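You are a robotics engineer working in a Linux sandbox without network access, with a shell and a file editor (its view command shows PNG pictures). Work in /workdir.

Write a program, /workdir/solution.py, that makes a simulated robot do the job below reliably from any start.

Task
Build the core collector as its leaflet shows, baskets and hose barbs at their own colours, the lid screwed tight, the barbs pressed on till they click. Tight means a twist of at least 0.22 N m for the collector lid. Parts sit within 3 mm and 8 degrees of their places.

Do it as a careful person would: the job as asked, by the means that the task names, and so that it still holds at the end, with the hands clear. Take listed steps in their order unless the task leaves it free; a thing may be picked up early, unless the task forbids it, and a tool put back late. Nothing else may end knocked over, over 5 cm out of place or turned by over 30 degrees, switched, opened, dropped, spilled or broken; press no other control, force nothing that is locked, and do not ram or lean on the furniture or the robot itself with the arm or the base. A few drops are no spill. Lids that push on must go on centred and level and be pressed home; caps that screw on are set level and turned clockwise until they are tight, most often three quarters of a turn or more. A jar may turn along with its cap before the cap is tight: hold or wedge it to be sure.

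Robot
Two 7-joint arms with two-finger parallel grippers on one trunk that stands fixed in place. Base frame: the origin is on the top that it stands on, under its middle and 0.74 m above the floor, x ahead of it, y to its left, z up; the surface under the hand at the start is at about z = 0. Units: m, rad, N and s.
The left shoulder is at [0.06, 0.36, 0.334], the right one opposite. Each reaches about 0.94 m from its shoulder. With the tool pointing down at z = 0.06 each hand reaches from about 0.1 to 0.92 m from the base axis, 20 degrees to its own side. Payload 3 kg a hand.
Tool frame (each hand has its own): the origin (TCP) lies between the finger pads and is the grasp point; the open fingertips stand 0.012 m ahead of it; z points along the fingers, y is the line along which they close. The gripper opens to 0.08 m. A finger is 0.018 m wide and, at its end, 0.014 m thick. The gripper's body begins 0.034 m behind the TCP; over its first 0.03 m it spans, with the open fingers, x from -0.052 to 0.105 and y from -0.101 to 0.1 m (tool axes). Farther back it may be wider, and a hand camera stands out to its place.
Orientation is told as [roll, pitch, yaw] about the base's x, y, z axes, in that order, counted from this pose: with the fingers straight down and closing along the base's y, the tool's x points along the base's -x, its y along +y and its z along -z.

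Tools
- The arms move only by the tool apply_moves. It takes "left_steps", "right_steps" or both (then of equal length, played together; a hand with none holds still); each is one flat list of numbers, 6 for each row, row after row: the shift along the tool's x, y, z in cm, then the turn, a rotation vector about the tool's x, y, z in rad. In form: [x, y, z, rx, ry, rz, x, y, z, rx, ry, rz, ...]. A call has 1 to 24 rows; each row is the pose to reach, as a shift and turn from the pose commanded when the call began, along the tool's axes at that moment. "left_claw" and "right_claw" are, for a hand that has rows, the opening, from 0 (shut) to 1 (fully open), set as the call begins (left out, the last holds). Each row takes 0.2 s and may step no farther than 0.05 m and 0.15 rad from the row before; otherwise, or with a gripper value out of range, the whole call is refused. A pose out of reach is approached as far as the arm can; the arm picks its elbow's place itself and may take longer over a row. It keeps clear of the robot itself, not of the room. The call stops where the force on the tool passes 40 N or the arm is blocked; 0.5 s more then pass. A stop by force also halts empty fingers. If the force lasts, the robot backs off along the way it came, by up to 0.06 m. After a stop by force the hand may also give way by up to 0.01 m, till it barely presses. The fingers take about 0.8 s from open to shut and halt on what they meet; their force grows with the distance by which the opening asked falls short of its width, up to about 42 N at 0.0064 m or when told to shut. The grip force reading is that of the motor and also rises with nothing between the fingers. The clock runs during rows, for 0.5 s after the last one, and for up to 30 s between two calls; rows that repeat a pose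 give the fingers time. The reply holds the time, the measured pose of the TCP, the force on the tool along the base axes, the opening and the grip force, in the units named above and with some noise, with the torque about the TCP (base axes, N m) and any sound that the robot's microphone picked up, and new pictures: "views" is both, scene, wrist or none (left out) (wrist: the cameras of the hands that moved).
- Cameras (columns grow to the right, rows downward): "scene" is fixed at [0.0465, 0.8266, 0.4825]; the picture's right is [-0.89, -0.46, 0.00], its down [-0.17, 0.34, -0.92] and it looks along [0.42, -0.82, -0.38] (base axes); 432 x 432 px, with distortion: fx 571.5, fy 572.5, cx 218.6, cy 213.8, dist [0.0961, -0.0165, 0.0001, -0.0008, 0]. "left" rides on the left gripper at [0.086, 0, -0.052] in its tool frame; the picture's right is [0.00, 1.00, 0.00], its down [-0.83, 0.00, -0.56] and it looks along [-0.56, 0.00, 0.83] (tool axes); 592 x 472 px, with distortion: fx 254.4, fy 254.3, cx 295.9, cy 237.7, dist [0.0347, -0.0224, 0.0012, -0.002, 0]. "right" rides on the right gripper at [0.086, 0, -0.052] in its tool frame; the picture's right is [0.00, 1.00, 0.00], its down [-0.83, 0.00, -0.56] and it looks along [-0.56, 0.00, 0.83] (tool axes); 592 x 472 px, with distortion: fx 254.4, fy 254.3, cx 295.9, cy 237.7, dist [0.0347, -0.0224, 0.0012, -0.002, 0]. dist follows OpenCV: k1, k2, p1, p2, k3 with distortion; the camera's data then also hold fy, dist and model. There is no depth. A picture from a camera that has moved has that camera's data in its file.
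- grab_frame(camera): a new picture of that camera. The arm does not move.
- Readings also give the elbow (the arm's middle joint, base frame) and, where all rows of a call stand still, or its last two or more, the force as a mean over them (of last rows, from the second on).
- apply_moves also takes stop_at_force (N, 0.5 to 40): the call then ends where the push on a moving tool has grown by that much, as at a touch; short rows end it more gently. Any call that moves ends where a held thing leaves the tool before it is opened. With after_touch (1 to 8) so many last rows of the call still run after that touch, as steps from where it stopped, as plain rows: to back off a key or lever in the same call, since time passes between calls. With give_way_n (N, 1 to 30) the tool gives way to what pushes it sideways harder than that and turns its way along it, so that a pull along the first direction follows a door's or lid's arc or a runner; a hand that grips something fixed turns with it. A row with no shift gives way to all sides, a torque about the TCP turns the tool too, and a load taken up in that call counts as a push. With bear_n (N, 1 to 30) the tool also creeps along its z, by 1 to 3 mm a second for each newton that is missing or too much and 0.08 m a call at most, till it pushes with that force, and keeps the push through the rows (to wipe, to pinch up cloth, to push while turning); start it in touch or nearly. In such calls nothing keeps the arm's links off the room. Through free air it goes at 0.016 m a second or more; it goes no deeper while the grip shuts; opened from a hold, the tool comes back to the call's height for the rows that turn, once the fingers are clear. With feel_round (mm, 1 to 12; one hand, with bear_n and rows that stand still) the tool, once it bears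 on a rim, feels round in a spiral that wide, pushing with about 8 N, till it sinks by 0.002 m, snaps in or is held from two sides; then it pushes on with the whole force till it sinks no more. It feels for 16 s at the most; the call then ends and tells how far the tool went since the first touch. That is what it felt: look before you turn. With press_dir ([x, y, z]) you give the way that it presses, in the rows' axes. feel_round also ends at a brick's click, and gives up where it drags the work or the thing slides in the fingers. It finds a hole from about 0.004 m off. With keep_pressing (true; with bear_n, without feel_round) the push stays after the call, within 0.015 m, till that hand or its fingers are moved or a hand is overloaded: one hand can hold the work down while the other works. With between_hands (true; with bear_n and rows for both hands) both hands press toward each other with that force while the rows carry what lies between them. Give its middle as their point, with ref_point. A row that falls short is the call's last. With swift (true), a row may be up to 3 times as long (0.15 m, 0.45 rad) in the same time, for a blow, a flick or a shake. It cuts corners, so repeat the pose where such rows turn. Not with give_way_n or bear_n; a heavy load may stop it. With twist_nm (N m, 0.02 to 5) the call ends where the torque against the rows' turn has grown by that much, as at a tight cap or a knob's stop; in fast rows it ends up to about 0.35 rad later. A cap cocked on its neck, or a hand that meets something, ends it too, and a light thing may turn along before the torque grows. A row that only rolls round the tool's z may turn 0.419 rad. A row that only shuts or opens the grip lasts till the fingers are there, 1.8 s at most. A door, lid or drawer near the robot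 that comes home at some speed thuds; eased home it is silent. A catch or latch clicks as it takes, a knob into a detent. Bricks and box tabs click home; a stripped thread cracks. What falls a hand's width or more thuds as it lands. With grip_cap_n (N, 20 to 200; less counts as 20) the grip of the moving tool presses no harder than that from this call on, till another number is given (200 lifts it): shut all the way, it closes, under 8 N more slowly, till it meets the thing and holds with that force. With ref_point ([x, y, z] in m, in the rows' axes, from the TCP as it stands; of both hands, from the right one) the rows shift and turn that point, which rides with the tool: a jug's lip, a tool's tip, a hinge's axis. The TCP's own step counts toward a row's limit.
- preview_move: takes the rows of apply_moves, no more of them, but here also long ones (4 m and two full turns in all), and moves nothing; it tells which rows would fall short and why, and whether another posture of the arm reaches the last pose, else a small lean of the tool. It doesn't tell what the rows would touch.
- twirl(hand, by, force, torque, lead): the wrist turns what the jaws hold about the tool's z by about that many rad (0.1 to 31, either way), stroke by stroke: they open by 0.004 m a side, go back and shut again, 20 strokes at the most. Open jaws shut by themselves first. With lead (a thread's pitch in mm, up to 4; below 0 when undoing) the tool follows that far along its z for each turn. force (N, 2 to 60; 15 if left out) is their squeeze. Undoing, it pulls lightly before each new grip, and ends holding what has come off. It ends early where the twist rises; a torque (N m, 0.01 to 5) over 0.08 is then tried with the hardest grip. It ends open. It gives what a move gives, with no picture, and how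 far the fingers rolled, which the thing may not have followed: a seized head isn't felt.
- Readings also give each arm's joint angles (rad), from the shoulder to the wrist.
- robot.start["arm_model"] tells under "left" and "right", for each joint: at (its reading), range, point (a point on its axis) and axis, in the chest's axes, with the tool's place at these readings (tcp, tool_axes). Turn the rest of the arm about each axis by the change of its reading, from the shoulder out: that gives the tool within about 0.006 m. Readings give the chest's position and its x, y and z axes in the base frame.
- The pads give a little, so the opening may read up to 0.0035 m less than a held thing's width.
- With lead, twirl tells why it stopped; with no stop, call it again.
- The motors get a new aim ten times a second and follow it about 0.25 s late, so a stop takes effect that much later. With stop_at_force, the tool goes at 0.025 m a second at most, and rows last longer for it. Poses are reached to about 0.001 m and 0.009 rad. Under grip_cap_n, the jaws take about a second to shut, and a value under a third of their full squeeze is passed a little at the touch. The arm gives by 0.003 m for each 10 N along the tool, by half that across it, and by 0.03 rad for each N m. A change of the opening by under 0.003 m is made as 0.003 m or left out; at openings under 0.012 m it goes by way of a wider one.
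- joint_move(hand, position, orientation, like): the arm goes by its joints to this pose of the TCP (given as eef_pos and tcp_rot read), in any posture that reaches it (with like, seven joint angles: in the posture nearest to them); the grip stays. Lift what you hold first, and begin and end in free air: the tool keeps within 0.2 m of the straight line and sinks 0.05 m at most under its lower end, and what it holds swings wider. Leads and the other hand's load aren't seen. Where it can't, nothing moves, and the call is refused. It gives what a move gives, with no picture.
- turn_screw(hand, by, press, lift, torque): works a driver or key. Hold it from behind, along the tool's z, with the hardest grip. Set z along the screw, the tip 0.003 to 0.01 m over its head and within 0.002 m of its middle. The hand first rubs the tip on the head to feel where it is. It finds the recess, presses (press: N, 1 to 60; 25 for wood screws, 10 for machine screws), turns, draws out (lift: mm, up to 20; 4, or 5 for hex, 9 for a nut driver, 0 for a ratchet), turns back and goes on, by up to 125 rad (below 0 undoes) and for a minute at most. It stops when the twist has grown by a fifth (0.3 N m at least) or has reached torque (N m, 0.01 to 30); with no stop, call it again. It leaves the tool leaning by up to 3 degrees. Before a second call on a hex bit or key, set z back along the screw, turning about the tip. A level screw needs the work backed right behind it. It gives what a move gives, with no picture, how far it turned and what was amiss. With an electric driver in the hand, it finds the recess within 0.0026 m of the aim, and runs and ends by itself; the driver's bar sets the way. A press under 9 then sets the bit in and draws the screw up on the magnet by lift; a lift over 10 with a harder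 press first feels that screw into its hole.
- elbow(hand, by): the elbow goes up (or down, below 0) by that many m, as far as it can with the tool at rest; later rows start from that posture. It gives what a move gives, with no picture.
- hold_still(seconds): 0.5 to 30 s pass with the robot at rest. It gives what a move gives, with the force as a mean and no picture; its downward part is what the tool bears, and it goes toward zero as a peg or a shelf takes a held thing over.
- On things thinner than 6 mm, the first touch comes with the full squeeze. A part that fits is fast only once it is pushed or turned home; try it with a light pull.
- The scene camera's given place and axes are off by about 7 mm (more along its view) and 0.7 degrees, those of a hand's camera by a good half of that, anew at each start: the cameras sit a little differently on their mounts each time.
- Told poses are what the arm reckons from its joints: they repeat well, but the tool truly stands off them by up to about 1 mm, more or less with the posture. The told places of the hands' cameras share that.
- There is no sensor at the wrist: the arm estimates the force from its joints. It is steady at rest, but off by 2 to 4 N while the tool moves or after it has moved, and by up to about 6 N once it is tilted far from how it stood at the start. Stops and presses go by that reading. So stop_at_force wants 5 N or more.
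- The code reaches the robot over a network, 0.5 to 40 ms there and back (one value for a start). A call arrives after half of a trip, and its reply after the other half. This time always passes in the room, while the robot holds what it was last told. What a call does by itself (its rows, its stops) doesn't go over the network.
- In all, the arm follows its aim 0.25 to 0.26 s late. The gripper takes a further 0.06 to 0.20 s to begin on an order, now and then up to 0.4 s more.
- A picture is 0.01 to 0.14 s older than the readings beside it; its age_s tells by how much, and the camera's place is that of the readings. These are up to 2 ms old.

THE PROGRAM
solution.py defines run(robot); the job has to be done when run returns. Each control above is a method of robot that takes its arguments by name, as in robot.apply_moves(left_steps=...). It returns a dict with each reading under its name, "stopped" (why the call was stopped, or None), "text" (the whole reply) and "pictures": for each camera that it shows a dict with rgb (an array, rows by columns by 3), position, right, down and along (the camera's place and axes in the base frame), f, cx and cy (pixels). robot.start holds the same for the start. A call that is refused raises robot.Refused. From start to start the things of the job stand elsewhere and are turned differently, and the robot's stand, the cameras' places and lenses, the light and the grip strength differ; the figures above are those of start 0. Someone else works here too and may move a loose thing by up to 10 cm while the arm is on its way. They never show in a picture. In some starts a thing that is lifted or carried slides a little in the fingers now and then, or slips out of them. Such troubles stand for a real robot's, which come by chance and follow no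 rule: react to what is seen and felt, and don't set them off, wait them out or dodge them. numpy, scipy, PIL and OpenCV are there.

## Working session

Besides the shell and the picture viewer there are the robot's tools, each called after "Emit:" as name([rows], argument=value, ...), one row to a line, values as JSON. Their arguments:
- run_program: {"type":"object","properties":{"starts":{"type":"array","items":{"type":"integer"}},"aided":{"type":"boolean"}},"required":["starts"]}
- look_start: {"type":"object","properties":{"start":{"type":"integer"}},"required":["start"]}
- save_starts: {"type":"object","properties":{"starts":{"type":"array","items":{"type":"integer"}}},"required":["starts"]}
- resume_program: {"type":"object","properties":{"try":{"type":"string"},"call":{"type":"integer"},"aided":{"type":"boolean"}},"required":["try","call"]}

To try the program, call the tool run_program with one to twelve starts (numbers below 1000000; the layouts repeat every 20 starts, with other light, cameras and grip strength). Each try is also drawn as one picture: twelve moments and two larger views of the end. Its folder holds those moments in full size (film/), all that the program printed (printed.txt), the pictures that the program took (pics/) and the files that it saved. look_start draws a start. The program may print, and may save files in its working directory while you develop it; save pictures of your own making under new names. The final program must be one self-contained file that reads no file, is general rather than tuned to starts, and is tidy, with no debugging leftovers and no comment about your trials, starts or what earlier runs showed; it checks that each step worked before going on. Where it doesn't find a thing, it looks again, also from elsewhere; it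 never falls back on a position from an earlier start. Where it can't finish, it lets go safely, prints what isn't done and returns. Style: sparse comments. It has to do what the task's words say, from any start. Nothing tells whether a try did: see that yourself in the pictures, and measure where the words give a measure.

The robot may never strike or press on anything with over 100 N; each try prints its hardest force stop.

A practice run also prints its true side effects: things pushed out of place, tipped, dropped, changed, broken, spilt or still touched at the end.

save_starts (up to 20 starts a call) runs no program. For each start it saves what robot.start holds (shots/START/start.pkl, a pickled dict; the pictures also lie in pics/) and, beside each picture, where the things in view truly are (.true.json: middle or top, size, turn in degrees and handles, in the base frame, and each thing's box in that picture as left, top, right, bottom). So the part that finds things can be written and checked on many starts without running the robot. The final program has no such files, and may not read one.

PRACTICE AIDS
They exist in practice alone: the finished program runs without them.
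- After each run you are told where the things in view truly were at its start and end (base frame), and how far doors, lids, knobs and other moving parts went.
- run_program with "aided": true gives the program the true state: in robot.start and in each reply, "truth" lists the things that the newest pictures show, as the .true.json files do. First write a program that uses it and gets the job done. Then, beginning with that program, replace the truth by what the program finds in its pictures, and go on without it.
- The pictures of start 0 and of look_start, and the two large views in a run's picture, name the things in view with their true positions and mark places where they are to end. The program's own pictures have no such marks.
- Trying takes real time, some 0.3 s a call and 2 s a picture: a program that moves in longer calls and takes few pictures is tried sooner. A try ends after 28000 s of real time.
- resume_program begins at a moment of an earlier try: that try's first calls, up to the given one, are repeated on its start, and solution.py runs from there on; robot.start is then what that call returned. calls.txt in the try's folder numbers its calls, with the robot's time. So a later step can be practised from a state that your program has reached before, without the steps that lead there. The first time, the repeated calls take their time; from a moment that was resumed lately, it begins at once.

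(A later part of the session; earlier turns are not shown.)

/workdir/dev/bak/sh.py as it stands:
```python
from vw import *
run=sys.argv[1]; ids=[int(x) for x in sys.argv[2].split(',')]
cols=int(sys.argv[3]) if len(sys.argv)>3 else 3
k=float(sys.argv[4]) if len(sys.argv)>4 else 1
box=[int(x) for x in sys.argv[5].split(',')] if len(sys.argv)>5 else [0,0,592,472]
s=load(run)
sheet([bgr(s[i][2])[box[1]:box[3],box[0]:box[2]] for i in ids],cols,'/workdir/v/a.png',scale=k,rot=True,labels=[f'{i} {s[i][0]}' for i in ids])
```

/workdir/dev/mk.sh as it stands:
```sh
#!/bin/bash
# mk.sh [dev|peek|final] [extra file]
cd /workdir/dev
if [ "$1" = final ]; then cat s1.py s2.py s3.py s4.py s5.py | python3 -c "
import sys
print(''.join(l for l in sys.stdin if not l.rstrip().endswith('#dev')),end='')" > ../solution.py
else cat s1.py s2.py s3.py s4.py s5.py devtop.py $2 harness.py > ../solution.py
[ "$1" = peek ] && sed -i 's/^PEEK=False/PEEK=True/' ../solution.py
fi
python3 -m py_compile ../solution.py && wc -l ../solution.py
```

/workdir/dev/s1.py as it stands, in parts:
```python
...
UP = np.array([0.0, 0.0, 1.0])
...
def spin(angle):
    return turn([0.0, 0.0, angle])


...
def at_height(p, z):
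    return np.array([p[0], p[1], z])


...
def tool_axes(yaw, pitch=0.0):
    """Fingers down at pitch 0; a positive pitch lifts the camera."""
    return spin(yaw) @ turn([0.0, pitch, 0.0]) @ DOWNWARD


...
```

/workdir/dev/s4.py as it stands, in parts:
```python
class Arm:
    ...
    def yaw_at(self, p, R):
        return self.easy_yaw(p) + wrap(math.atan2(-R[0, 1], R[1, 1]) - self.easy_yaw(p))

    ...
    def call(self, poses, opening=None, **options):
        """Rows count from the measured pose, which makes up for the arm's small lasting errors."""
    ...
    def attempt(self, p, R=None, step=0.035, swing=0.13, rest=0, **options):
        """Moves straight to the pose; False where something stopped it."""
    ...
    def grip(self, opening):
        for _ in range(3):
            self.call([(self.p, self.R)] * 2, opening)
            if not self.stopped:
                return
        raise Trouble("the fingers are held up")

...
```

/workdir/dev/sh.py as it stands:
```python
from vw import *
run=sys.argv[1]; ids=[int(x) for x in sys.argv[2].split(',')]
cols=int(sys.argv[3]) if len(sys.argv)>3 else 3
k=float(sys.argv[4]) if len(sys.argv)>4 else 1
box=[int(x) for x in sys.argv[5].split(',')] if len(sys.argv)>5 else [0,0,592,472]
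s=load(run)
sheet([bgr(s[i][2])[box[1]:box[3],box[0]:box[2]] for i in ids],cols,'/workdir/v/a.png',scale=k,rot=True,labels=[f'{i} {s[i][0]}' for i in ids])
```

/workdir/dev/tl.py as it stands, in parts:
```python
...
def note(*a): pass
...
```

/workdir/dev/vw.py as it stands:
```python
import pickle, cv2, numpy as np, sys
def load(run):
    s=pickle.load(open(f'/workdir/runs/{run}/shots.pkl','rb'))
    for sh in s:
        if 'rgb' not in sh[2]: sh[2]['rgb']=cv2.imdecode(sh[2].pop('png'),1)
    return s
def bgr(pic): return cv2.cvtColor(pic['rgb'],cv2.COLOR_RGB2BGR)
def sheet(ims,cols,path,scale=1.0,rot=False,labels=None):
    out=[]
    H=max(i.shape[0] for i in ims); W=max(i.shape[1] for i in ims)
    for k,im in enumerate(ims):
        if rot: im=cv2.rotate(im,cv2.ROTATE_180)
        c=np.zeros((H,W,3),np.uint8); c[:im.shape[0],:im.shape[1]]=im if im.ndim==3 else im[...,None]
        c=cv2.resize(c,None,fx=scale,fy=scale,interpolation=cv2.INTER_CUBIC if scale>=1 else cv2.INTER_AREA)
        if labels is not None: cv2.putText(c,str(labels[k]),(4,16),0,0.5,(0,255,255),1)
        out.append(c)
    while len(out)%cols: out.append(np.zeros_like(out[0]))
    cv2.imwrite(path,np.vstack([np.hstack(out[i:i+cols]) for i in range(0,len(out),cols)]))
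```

```bash
cd /workdir/dev; python3 seg.py 019_start12 'picture.*off lid' 'stroke 449'; python3 seg.py 019_start17 'picture.*over lid' 'stroke 523'
```

```text
388 picture 98 left off lid
# hold lid(257.8,-43.5,86.6 t0 y-174 |e -0.1,-0.5,-0.4 T0 Y-174) fit lid(257.5,-44.2,86.1 t0 y-174 |e -0.3,-1.1,-0.9 T0 Y-174) [0.71,0.71] 0.9 [-0.8,-0.1,0.5]
# follow cup(270.1,0.1,8.0 t0 |e 0.1,0.1,0.0 T0 Y0) 0.98 0.35
389 L rows4 p[269.9,-0.1,136.8] r[-0.007,-0.006,-1.86] F[0.2,-0.4,-0.4] M[0.33,-0.02,-0.03] w0.0311 g36.7
390 L rows6 {f8} p[270.0,0.5,115.7] r[-0.002,-0.011,-1.861] F[0.0,1.2,-0.4] M[-0.02,0.13,0.14] w0.0311 g37.0
391 L rows1 {v} p[269.9,0.5,115.8] r[-0.002,-0.011,-1.862] F[-0.1,1.1,-0.5] M[-0.01,0.12,0.15] w0.0311 g37.5
391 picture 99 left over lid
# hold lid(269.9,0.1,64.6 t0 y-174 |e -0.1,0.3,-0.4 T0 Y-174) fit lid(269.4,-0.4,64.1 t1 y-174 |e -0.5,-0.2,-0.9 T0 Y-174) [0.7,0.71] 0.7 [-0.6,-0.4,0.5]
392 L rows3 {f8} p[270.0,-0.3,110.7] r[-0.007,-0.003,-1.862] F[-0.4,-1.1,-0.5] M[0.33,0.14,0.15] w0.0311 g37.2
393 L rows1 {f8} p[270.1,0.0,109.6] r[0.0,0.002,-1.862] F[-1.3,-0.2,-0.7] M[0.33,0.05,0.18] w0.0311 g37.0
394 L rows2 {f8} p[270.7,0.1,107.6] r[0.0,-0.01,-1.862] F[-1.3,-0.1,-0.6] M[0.19,0.07,0.09] w0.0311 g37.0
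# entry lid(270.8,-0.2,56.4 t0 y-174 |e -0.2,-0.1,0.4 T0 Y-174) aim [270.1,0.1,51.0]
396 L rows5 {f7} p[269.2,0.6,102.0] r[-0.003,0.002,-1.863] F[0.0,-5.1,-7.0] M[0.43,0.14,0.02] w0.0311 g37.1
> STOP5 TOUCH
397 L rows1 {f7} p[269.2,0.7,102.0] r[-0.004,-0.002,-1.864] F[-3.0,0.4,0.9] M[0.47,0.05,0.05] w0.0311 g37.1
# sunk lid(269.2,0.8,50.8 t0 y-174 |e 0.2,-0.3,-0.2 T0 Y-174) [-3.0,0.4,0.9]
399 L rows16 {twist_nm: 0.3} p[268.8,1.3,101.2] r[-0.004,-0.007,2.86] F[-3.1,4.0,1.9] M[0.92,0.18,-0.04] w0.0311 g37.2
# stroke 89 True 0 [-3.1,4.0,1.9] 0.031
# true lid [0.269,0.001,0.077] 6.0 0
# true cup [0.269,0.001,0.038] -91.0 0
401 L rows2 {claw: 0.55} p[268.8,1.3,101.2] r[-0.002,-0.007,2.86] F[1.8,-0.1,-0.9] M[0.33,0.3,0.01] w0.0441 g0.0
402 L rows12 p[271.1,-0.3,100.9] r[-0.014,-0.005,-0.288] F[1.1,-0.3,-0.7] M[0.3,0.25,-0.08] w0.0441 g0.0
403 L rows2 {claw: 0.0} p[271.4,0.5,100.8] r[-0.012,-0.003,-0.286] F[0.1,3.9,1.5] M[0.25,0.21,-0.13] w0.0311 g37.4
404 L rows24 {twist_nm: 0.3} p[267.6,-0.1,99.5] r[-0.012,-0.004,-2.646] F[-5.6,1.3,3.2] M[0.49,0.21,-0.09] w0.0311 g37.0
405 L rows8 {twist_nm: 0.3} p[269.2,1.3,99.0] r[-0.003,0.004,2.855] F[-7.3,3.2,0.6] M[0.29,0.23,0.08] w0.0311 g37.4
# stroke 269 True 0 [-7.3,3.2,0.6] 0.031
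# true lid [0.272,0.0,0.075] -174.0 0
# true cup [0.272,0.0,0.038] -89.0 0
407 L rows2 {claw: 0.55} p[269.2,1.3,98.9] r[-0.003,0.004,2.855] F[-1.0,0.6,-0.9] M[0.11,0.01,-0.04] w0.0441 g0.1
408 L rows12 p[270.8,-0.2,100.2] r[-0.012,-0.007,-0.281] F[0.0,-0.5,-0.8] M[0.17,0.17,0.03] w0.0441 g0.1
409 L rows2 {claw: 0.0} p[271.3,1.0,99.9] r[-0.009,-0.005,-0.281] F[-0.8,2.4,0.7] M[0.29,0.2,0.11] w0.0311 g37.0
410 L rows24 {twist_nm: 0.3} p[271.7,0.5,98.7] r[-0.007,-0.002,-2.639] F[6.4,0.6,-0.1] M[0.61,0.02,0.05] w0.0311 g37.1
411 L rows8 {twist_nm: 0.3} p[271.4,-0.3,98.5] r[-0.002,0.004,2.86] F[11.7,2.6,2.5] M[0.04,0.5,0.09] w0.0311 g37.2
# stroke 449 True 0 [11.7,2.6,2.5] 0.031
335 picture 85 right over lid
# hold lid(270.0,100.6,64.8 t0 y-174 |e -0.0,0.5,-0.2 T0 Y-174) fit lid(269.1,101.3,64.1 t1 y-174 |e -0.6,0.8,-0.9 T0 Y-174) [0.69,0.68] 2.1 [-1.0,0.5,0.7]
336 R rows3 {f8} p[269.5,100.0,109.4] r[0.004,-0.005,2.061] F[-0.5,-0.4,-0.1] M[0.07,-0.09,0.12] w0.0311 g29.3
337 R rows1 {f8} p[270.4,99.5,109.1] r[-0.002,0.0,2.068] F[-0.7,-0.3,-3.4] M[0.08,-0.11,0.14] w0.0311 g28.4
338 R rows2 {f8} p[270.2,100.4,106.5] r[-0.003,0.0,2.068] F[-0.7,-0.9,-1.3] M[0.13,-0.15,0.13] w0.0311 g29.3
# entry lid(270.1,100.8,56.2 t0 y-174 |e -1.0,0.8,0.2 T0 Y-174) aim [269.8,100.3,51.0]
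340 R rows5 {f7} p[269.6,99.4,102.5] r[-0.002,0.0,2.059] F[-0.4,0.9,-2.0] M[-0.1,-0.14,-0.04] w0.0311 g29.2
> STOP5 TOUCH
341 R rows2 {f7} p[269.9,99.9,102.1] r[0.0,0.003,2.058] F[-0.9,1.0,-3.3] M[-0.12,-0.13,-0.02] w0.0311 g29.0
> STOP2 TOUCH
# sunk lid(269.7,100.1,51.8 t0 y-174 |e -0.3,0.2,-0.2 T1 Y-174) [-0.9,1.0,-3.3]
343 R rows18 {twist_nm: 0.3} p[270.2,99.9,101.1] r[0.003,0.0,0.334] F[-0.5,1.2,-2.3] M[-0.12,0.07,-0.08] w0.0311 g29.1
# stroke 99 True 0 [-0.5,1.2,-2.3] 0.031
# true lid [0.27,0.1,0.077] -3.0 0
# true cup [0.27,0.1,0.038] -90.0 0
345 R rows2 {claw: 0.55} p[270.2,99.9,101.0] r[0.003,0.0,0.335] F[-1.4,0.1,0.3] M[0.04,-0.21,-0.08] w0.0441 g0.1
346 R rows12 p[269.4,99.4,101.0] r[-0.004,0.005,-2.808] F[-0.4,0.9,-0.3] M[-0.06,-0.05,0.03] w0.0441 g0.0
347 R rows2 {claw: 0.0} p[269.2,99.7,102.1] r[-0.004,0.005,-2.808] F[-0.7,0.1,1.9] M[-0.03,-0.04,-0.05] w0.0311 g28.8
348 R rows24 {twist_nm: 0.3} p[270.8,100.7,100.9] r[-0.004,0.002,1.107] F[0.0,6.5,-2.0] M[-0.36,-0.21,0.05] w0.0311 g29.1
349 R rows8 {twist_nm: 0.3} p[271.2,100.4,100.5] r[-0.004,0.002,0.328] F[2.0,3.5,3.1] M[-0.36,-0.25,-0.1] w0.0311 g28.7
# stroke 279 True 0 [2.0,3.5,3.1] 0.031
# true lid [0.27,0.1,0.076] 176.0 0
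# true cup [0.27,0.1,0.038] -91.0 0
351 R rows2 {claw: 0.55} p[271.2,100.4,100.4] r[-0.004,0.002,0.326] F[-1.4,-0.6,-0.3] M[0.03,-0.17,-0.06] w0.0441 g0.0
352 R rows12 p[267.9,98.8,97.6] r[-0.005,0.002,-2.81] F[-1.3,1.8,0.0] M[-0.2,-0.24,-0.12] w0.0441 g0.2
353 R rows2 {claw: 0.0} p[267.9,98.9,97.6] r[-0.005,0.002,-2.812] F[-1.6,2.3,0.0] M[-0.16,-0.21,-0.12] w0.0311 g28.9
354 R rows24 {twist_nm: 0.3} p[269.9,99.4,96.7] r[-0.004,0.002,1.11] F[3.6,4.9,-2.4] M[-0.36,0.02,-0.03] w0.0311 g29.2
355 R rows8 {twist_nm: 0.3} p[270.0,97.9,96.3] r[0.0,0.002,0.328] F[2.3,-3.7,-1.1] M[-0.18,-0.05,-0.12] w0.0311 g29.1
# stroke 459 True 0 [2.3,-3.7,-1.1] 0.031
# true lid [0.268,0.097,0.074] -4.0 0
# true cup [0.268,0.097,0.038] -88.0 0
357 R rows2 {claw: 0.55} p[270.0,97.9,96.2] r[0.0,0.002,0.328] F[-0.8,-0.4,0.7] M[0.0,0.09,-0.1] w0.0441 g0.0
358 R rows12 p[269.9,101.4,99.2] r[-0.002,0.0,-2.808] F[1.2,-0.3,0.7] M[0.07,0.08,-0.14] w0.0441 g0.1
359 R rows2 {claw: 0.0} p[270.9,98.2,99.3] r[0.002,-0.003,-2.81] F[1.7,-8.0,-0.7] M[0.05,-0.14,0.04] w0.0311 g29.0
360 R rows12 {twist_nm: 0.3} p[269.7,97.5,98.5] r[0.002,-0.004,2.362] F[0.9,-18.9,6.5] M[0.09,-0.02,-0.05] w0.0311 g29.3
# stroke 523 True 0 [0.9,-18.9,6.5] 0.031
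```

```bash
cd /workdir/dev; cat > e12.py <<'E'
def run(robot):
    arm=Arm(robot,'left'); R=tool_axes(-1.065); ax=np.array([.2704,.0497,0])
    def st(t):
        arm.robot.grab_frame(camera='left'); T=TAP.T
        note(t,'lid',np.array(T['collector lid']['centre'])*1e3,T['collector lid']['yaw'],T['collector lid']['tilt'],'cup',np.array(T['collector cup']['centre'])*1e3,T['collector cup']['yaw'],'ring',np.array(T['seal ring']['centre'])*1e3,T['seal ring']['tilt'])
    st('begin')
    arm.attempt(at_height(ax,.1007),R,step=0.0015,stop_at_force=7)
    for i in range(5): arm.call([(arm.p,arm.R)])
    st('touched')
    arm.grip(0.044); st('open')
    for i in range(2): arm.call([(arm.p,arm.R)])
    arm.grip(0.0)
    for i in range(4): arm.call([(arm.p,arm.R)])
    st('regrip')
    for k in range(7):
        yaw=arm.yaw_at(arm.p,arm.R)
        arm.attempt(arm.p,spin(-0.3)@arm.R,swing=0.1,give_way_n=4)
    st('turned')
E
./mk.sh dev e12.py
```

```text
1493 ../solution.py
```

Emit:
resume_program(try="019_start5", call=335, aided=true)

```text
start 5: the program ran to its end; ended at 477 s after 26 calls; force stops 0; side effects: core lid is still touched; picture: runs/020_start5/film.png
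truly, at the start (base frame, m): sieve disc middle [0.238, 0.277, 0.019], turned 31.0 degrees; basket carousel middle [0.392, 0.252, 0.02], turned -87.0 degrees; red core basket middle [0.39, 0.03, 0.031], turned -90.0 degrees; orange core basket middle [0.328, 0.161, 0.031], turned -102.0 degrees; yellow core basket middle [0.341, -0.069, 0.031], turned -178.0 degrees; green core basket middle [0.39, 0.11, 0.031], turned -90.0 degrees; blue core basket middle [0.303, -0.042, 0.031], turned -86.0 degrees; purple core basket middle [0.39, 0.07, 0.031], turned -90.0 degrees; seal ring middle [0.265, -0.155, 0.012], turned -90.0 degrees; collector lid middle [0.418, -0.175, 0.035], turned 100.0 degrees; vacuum hose barb middle [0.435, 0.109, 0.017], turned 163.0 degrees; probe hose barb middle [0.442, -0.007, 0.017], turned -34.0 degrees; core collector leaflet middle [0.62, 0.05, 0.133], turned -90.0 degrees; yellow sorting bin middle [0.6, 0.445, 0.028], turned -90.0 degrees; grey sorting bin middle [0.6, -0.345, 0.028], turned -90.0 degrees; core collector board middle [0.345, 0.05, 0.009], turned -90.0 degrees
truly, at the end (base frame, m): sieve disc middle [0.271, 0.054, 0.031], turned 13.0 degrees; basket carousel middle [0.27, 0.054, 0.054], turned -117.0 degrees; red core basket middle [0.254, 0.022, 0.047], turned -114.0 degrees; orange core basket middle [0.29, 0.024, 0.047], turned -127.0 degrees; yellow core basket middle [0.306, 0.056, 0.047], turned -173.0 degrees; green core basket middle [0.286, 0.087, 0.047], turned -115.0 degrees; blue core basket middle [0.25, 0.085, 0.047], turned -110.0 degrees; purple core basket middle [0.235, 0.052, 0.047], turned -160.0 degrees; seal ring middle [0.271, 0.054, 0.042], turned -99.0 degrees; collector lid middle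 [0.27, 0.054, 0.077], turned -24.0 degrees; vacuum hose barb middle [0.435, 0.107, 0.016], turned -107.0 degrees; probe hose barb middle [0.441, -0.009, 0.016], turned -123.0 degrees; collector cup middle [0.27, 0.054, 0.038], turned -115.0 degrees; core collector board middle [0.345, 0.05, 0.009], turned -90.0 degrees; core collector leaflet middle [0.62, 0.05, 0.133], turned -90.0 degrees
```

```bash
cd /workdir/dev; python3 seg.py 020_start5 'begin' 'turned'; python3 sh.py 020_start5 0,1,3,4 2 1.3
```

```text
# begin lid [271.0,50.0,83.0] 96.0 0 cup [270.0,50.0,38.0] -90.0 ring [271.0,50.0,42.0] 0
2 L rows5 {f7} p[269.8,50.4,101.0] r[-0.002,-0.002,-1.063] F[2.1,-2.9,-16.6] M[0.03,0.12,0.04] w0.0311 g42.0
> STOP5 TOUCH
3 L rows1 p[269.8,50.7,101.0] r[-0.004,0.0,-1.065] F[-3.3,3.1,-1.8] M[-0.06,-0.34,-0.03] w0.0311 g42.4
4 L rows1 p[269.8,50.7,100.9] r[-0.003,-0.004,-1.065] F[-0.8,5.1,7.2] M[0.33,0.3,-0.03] w0.0311 g42.5
5 L rows1 p[270.2,51.0,101.0] r[-0.01,0.0,-1.065] F[2.6,1.7,-13.5] M[-0.07,-0.39,-0.04] w0.0311 g41.5
6 L rows1 p[270.4,50.2,100.9] r[-0.007,-0.002,-1.063] F[2.7,3.6,-1.5] M[0.32,0.54,0.06] w0.0311 g42.2
7 L rows1 p[270.5,50.1,100.8] r[-0.007,0.0,-1.065] F[3.0,4.3,-1.0] M[-0.03,0.56,0.06] w0.0311 g42.0
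8 picture 1 left
# touched lid [270.0,50.0,78.0] 97.0 0 cup [270.0,50.0,38.0] -93.0 ring [271.0,50.0,42.0] 0
9 L rows2 {claw: 0.55} p[270.1,49.9,100.6] r[-0.006,0.0,-1.067] F[0.3,-0.8,0.0] M[0.03,0.06,-0.22] w0.0441 g0.1
10 picture 2 left
# open lid [270.0,51.0,78.0] 96.0 0 cup [270.0,51.0,38.0] -93.0 ring [271.0,51.0,42.0] 0
11 L rows1 p[270.1,49.9,100.5] r[-0.006,0.0,-1.067] F[0.4,-0.5,0.0] M[0.0,0.07,-0.21] w0.0441 g0.1
12 L rows1 p[270.1,49.9,100.5] r[-0.006,0.0,-1.067] F[0.3,-0.5,0.0] M[0.0,0.07,-0.22] w0.0441 g0.0
13 L rows2 {claw: 0.0} p[270.9,50.4,100.6] r[-0.003,0.0,-1.065] F[-1.5,4.7,9.8] M[0.17,-0.48,-0.16] w0.031 g42.3
14 L rows1 p[270.5,51.1,100.8] r[-0.005,0.0,-1.066] F[4.5,5.4,2.7] M[-0.14,0.56,-0.12] w0.0311 g41.7
15 L rows1 p[270.5,51.4,100.6] r[-0.009,0.002,-1.067] F[3.3,5.0,1.2] M[-0.21,0.71,-0.07] w0.0311 g41.7
16 L rows1 p[270.6,51.5,100.3] r[-0.012,0.003,-1.067] F[3.7,-3.6,-9.3] M[0.02,0.2,0.12] w0.0311 g41.6
17 L rows1 p[270.4,51.3,99.9] r[-0.012,0.004,-1.068] F[-2.7,6.9,7.1] M[0.41,-0.8,-0.12] w0.0311 g42.2
18 picture 3 left
# regrip lid [270.0,52.0,78.0] 96.0 0 cup [270.0,52.0,38.0] -93.0 ring [270.0,52.0,42.0] 0
19 L rows4 {give_way_n: 4} p[269.6,51.2,99.8] r[-0.009,0.002,-1.363] F[3.2,-4.6,-3.0] M[0.14,0.15,-0.21] w0.0311 g42.1
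20 L rows3 {give_way_n: 4} p[269.9,51.7,99.6] r[-0.01,0.004,-1.663] F[1.3,-2.2,-9.6] M[0.04,-0.1,-0.12] w0.0311 g42.0
21 L rows4 {give_way_n: 4} p[269.7,52.6,99.5] r[-0.011,0.0,-1.965] F[-6.5,9.1,7.5] M[0.21,-0.42,-0.23] w0.0311 g42.1
22 L rows4 {give_way_n: 4} p[269.3,52.7,99.3] r[-0.009,0.002,-2.265] F[-5.2,6.0,4.7] M[-0.04,-0.49,0.04] w0.0311 g41.6
23 L rows4 {give_way_n: 4} p[269.3,53.6,99.2] r[-0.009,-0.005,-2.564] F[2.2,2.9,-7.9] M[0.04,-0.34,-0.12] w0.0311 g41.7
24 L rows4 {give_way_n: 4} p[269.7,53.6,99.1] r[-0.012,-0.009,-2.866] F[-7.9,13.7,16.6] M[-0.27,-0.05,-0.19] w0.0311 g41.8
25 L rows3 {give_way_n: 4} p[269.3,53.7,99.0] r[-0.009,-0.009,3.119] F[2.6,-2.4,-6.5] M[0.09,0.2,-0.01] w0.0311 g41.7
26 picture 4 left
# turned lid [270.0,54.0,77.0] -24.0 0 cup [270.0,54.0,38.0] -115.0 ring [271.0,54.0,42.0] 0
```

View /workdir/v/a.png

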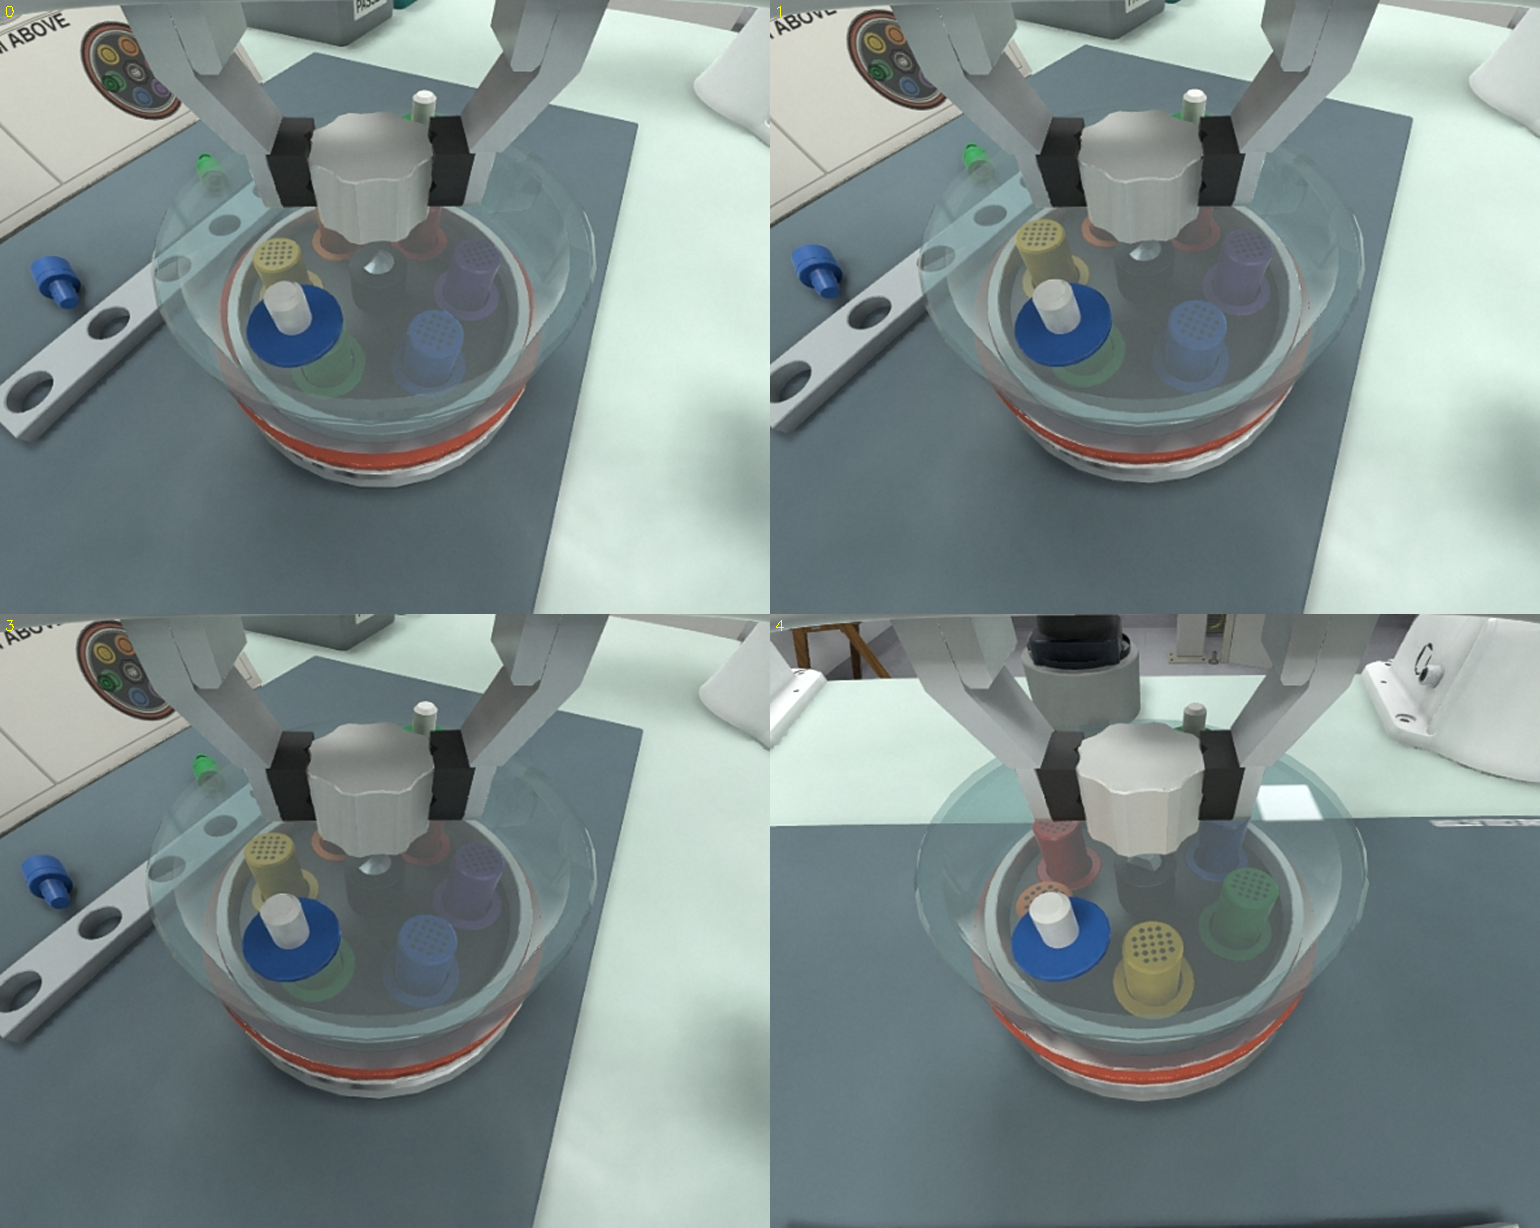

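```bash
cd /workdir/dev; cat > e12.py <<'E'
def run(robot):
    arm=Arm(robot,'left'); R=tool_axes(-1.065); ax=np.array([.2704,.0497,0])
    def st(t):
        arm.robot.grab_frame(camera='left'); T=TAP.T
        note(t,'lid',np.array(T['collector lid']['centre'])*1e3,T['collector lid']['yaw'],T['collector lid']['tilt'],'cup',np.array(T['collector cup']['centre'])*1e3,T['collector cup']['yaw'])
    st('begin')
    arm.attempt(at_height(ax,.1007),R,step=0.0015,stop_at_force=7)
    arm.grip(0.044); st('open')
    for w,opt in ((0.0,{'grip_cap_n':20}),(0.0305,{'grip_cap_n':200}),(0.032,{}),(0.033,{})):
        arm.call([(arm.p,arm.R)]*6,w,**opt)
        for i in range(3): arm.call([(arm.p,arm.R)])
        for k in range(2): arm.attempt(arm.p-0.0002*UP,spin(-0.35)@arm.R,swing=0.1)
        st(f'turned {w}')
        arm.grip(0.044)
    st('end')
E
./mk.sh dev e12.py
```

```text
1490 ../solution.py
```

Emit:
resume_program(try="019_start5", call=335, aided=true)

```text
start 5: the program ran to its end; ended at 493 s after 37 calls; force stops 0; side effects: none; picture: runs/021_start5/film.png
truly, at the start (base frame, m): sieve disc middle [0.238, 0.277, 0.019], turned 31.0 degrees; basket carousel middle [0.392, 0.252, 0.02], turned -87.0 degrees; red core basket middle [0.39, 0.03, 0.031], turned -90.0 degrees; orange core basket middle [0.328, 0.161, 0.031], turned -102.0 degrees; yellow core basket middle [0.341, -0.069, 0.031], turned -178.0 degrees; green core basket middle [0.39, 0.11, 0.031], turned -90.0 degrees; blue core basket middle [0.303, -0.042, 0.031], turned -86.0 degrees; purple core basket middle [0.39, 0.07, 0.031], turned -90.0 degrees; seal ring middle [0.265, -0.155, 0.012], turned -90.0 degrees; collector lid middle [0.418, -0.175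, 0.035], turned 100.0 degrees; vacuum hose barb middle [0.435, 0.109, 0.017], turned 163.0 degrees; probe hose barb middle [0.442, -0.007, 0.017], turned -34.0 degrees; core collector leaflet middle [0.62, 0.05, 0.133], turned -90.0 degrees; yellow sorting bin middle [0.6, 0.445, 0.028], turned -90.0 degrees; grey sorting bin middle [0.6, -0.345, 0.028], turned -90.0 degrees; core collector board middle [0.345, 0.05, 0.009], turned -90.0 degrees
truly, at the end (base frame, m): sieve disc middle [0.27, 0.051, 0.031], turned 34.0 degrees; basket carousel middle [0.269, 0.051, 0.054], turned -94.0 degrees; red core basket middle [0.267, 0.016, 0.047], turned -93.0 degrees; orange core basket middle [0.299, 0.031, 0.047], turned -105.0 degrees; yellow core basket middle [0.302, 0.066, 0.047], turned -151.0 degrees; green core basket middle [0.272, 0.088, 0.047], turned -93.0 degrees; blue core basket middle [0.239, 0.072, 0.047], turned -88.0 degrees; purple core basket middle [0.237, 0.036, 0.047], turned -138.0 degrees; seal ring middle [0.27, 0.051, 0.042], turned -77.0 degrees; collector lid middle [0.269, 0.051, 0.076], turned -59.0 degrees; vacuum hose barb middle [0.435, 0.107, 0.016], turned -107.0 degrees; probe hose barb middle [0.441, -0.009, 0.016], turned -123.0 degrees; collector cup middle [0.269, 0.051, 0.038], turned -93.0 degrees; core collector board middle [0.345, 0.05, 0.009], turned -90.0 degrees; core collector leaflet middle [0.62, 0.05, 0.133], turned -90.0 degrees
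```

```bash
cd /workdir/dev; python3 seg.py 021_start5 'begin' '# end'
```

```text
# begin lid [271.0,50.0,83.0] 96.0 0 cup [270.0,50.0,38.0] -90.0
2 L rows5 {f7} p[269.8,50.6,101.1] r[-0.004,-0.002,-1.065] F[1.5,5.0,-1.3] M[0.18,0.38,-0.07] w0.0311 g42.1
> STOP5 TOUCH
3 L rows2 {claw: 0.55} p[269.8,50.4,100.5] r[-0.005,0.002,-1.065] F[0.1,-0.8,0.8] M[0.23,0.25,0.01] w0.0443 g0.1
4 picture 1 left
# open lid [270.0,52.0,78.0] 97.0 0 cup [270.0,52.0,38.0] -92.0
5 L rows6 {grip_cap_n: 20,claw: 0.0} p[270.9,51.1,101.2] r[-0.004,0.0,-1.061] F[4.7,-1.2,0.4] M[-0.04,0.1,-0.11] w0.0311 g21.0
6 L rows1 p[270.9,51.1,101.2] r[-0.004,0.0,-1.061] F[5.0,0.2,-0.8] M[0.14,0.34,-0.03] w0.0311 g20.4
7 L rows1 p[270.9,51.0,101.2] r[-0.004,0.0,-1.061] F[1.8,3.7,5.2] M[0.09,-0.15,-0.03] w0.0311 g20.7
8 L rows1 p[270.9,51.0,101.2] r[-0.004,0.0,-1.061] F[2.2,0.3,-0.3] M[0.01,0.0,-0.03] w0.0311 g20.7
9 L rows4 p[270.4,50.8,101.0] r[-0.003,0.002,-1.41] F[4.4,6.8,0.3] M[-0.17,0.27,-0.12] w0.0313 g20.8
10 L rows4 p[269.2,49.9,100.7] r[-0.002,0.002,-1.763] F[-1.7,4.6,5.6] M[-0.03,0.53,0.01] w0.0313 g20.5
11 picture 2 left
# turned 0.0 lid [269.0,51.0,77.0] 57.0 0 cup [269.0,51.0,38.0] -93.0
12 L rows2 {claw: 0.55} p[269.2,49.9,100.7] r[-0.002,0.002,-1.763] F[-0.8,-1.8,0.2] M[0.09,0.11,0.03] w0.0443 g0.0
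13 L rows6 {grip_cap_n: 200,claw: 0.3812} p[269.2,50.0,100.6] r[-0.002,0.002,-1.763] F[-1.2,-1.2,-0.3] M[0.14,-0.26,0.03] w0.0313 g17.2
14 L rows1 p[269.2,50.0,100.7] r[-0.002,0.002,-1.763] F[1.9,-3.3,-0.4] M[0.04,0.4,0.08] w0.0313 g17.0
15 L rows1 p[269.2,50.0,100.6] r[0.0,0.002,-1.763] F[-0.2,2.9,6.0] M[-0.07,0.27,0.07] w0.0313 g17.1
16 L rows1 p[269.2,50.0,100.6] r[-0.002,0.002,-1.763] F[-1.5,2.5,4.8] M[-0.08,-0.06,-0.01] w0.0313 g16.5
17 L rows4 p[268.8,50.1,100.5] r[-0.002,0.002,-2.112] F[-5.9,3.6,1.7] M[0.07,-0.14,-0.09] w0.0313 g16.9
18 L rows4 p[268.8,50.4,100.5] r[-0.004,0.0,-2.465] F[-6.2,4.5,0.6] M[-0.05,0.05,-0.15] w0.0313 g16.7
19 picture 3 left
# turned 0.0305 lid [269.0,51.0,77.0] 16.0 0 cup [269.0,51.0,38.0] -93.0
20 L rows2 {claw: 0.55} p[268.8,50.4,100.5] r[-0.002,0.0,-2.463] F[-0.7,1.8,-0.1] M[-0.13,0.05,-0.07] w0.0443 g0.0
21 L rows6 {claw: 0.4} p[268.8,50.4,100.4] r[-0.002,0.0,-2.463] F[-0.6,1.8,-0.3] M[-0.13,0.07,-0.08] w0.0322 g0.0
22 L rows1 p[268.8,50.4,100.4] r[-0.002,0.0,-2.463] F[-0.7,1.8,-0.2] M[-0.12,0.05,-0.08] w0.0322 g0.1
23 L rows1 p[268.8,50.4,100.4] r[-0.002,0.0,-2.463] F[-0.7,2.0,-0.2] M[-0.14,0.05,-0.08] w0.0322 g0.0
24 L rows1 p[268.8,50.4,100.4] r[-0.002,0.0,-2.463] F[-0.6,1.8,-0.4] M[-0.12,0.06,-0.08] w0.0322 g0.1
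25 L rows4 p[269.6,50.5,100.2] r[-0.001,0.0,-2.812] F[-0.7,2.4,-1.6] M[0.01,0.22,0.08] w0.0328 g2.0
26 L rows4 p[270.4,50.6,100.0] r[-0.002,0.002,3.117] F[-1.6,3.8,1.7] M[-0.11,0.08,0.0] w0.0326 g1.2
27 picture 4 left
# turned 0.032 lid [269.0,51.0,77.0] -24.0 0 cup [269.0,51.0,38.0] -93.0
28 L rows2 {claw: 0.55} p[269.9,49.3,100.7] r[-0.002,0.002,3.117] F[-0.5,-0.2,1.1] M[0.02,-0.02,-0.03] w0.0436 g0.0
29 L rows6 {claw: 0.4125} p[270.2,50.4,100.6] r[-0.003,0.0,3.119] F[0.0,3.8,1.7] M[-0.02,-0.02,-0.03] w0.0329 g1.5
30 L rows1 p[270.2,50.4,100.6] r[-0.003,0.0,3.119] F[-0.1,3.8,1.5] M[-0.03,-0.03,-0.04] w0.0329 g1.5
31 L rows1 p[270.2,50.4,100.6] r[-0.003,0.0,3.119] F[0.0,3.6,1.6] M[-0.02,-0.02,-0.04] w0.0329 g1.9
32 L rows1 p[270.2,50.4,100.6] r[-0.003,0.0,3.119] F[-0.2,3.9,1.5] M[-0.05,-0.04,-0.04] w0.0329 g2.0
33 L rows4 p[270.2,50.2,100.0] r[-0.005,0.001,2.77] F[0.5,1.4,-2.1] M[-0.08,0.23,-0.09] w0.0328 g0.3
34 L rows4 p[270.4,50.1,99.8] r[-0.001,0.005,2.421] F[-0.3,1.7,1.0] M[-0.03,0.15,-0.16] w0.0328 g0.3
35 picture 5 left
# turned 0.033 lid [269.0,51.0,76.0] -59.0 0 cup [269.0,51.0,38.0] -93.0
36 L rows2 {claw: 0.55} p[269.9,49.6,99.6] r[0.0,0.005,2.423] F[0.0,-0.3,-0.1] M[0.03,0.22,-0.21] w0.0437 g0.0
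37 picture 6 left
# end lid [269.0,51.0,76.0] -59.0 0 cup [269.0,51.0,38.0] -93.0
```

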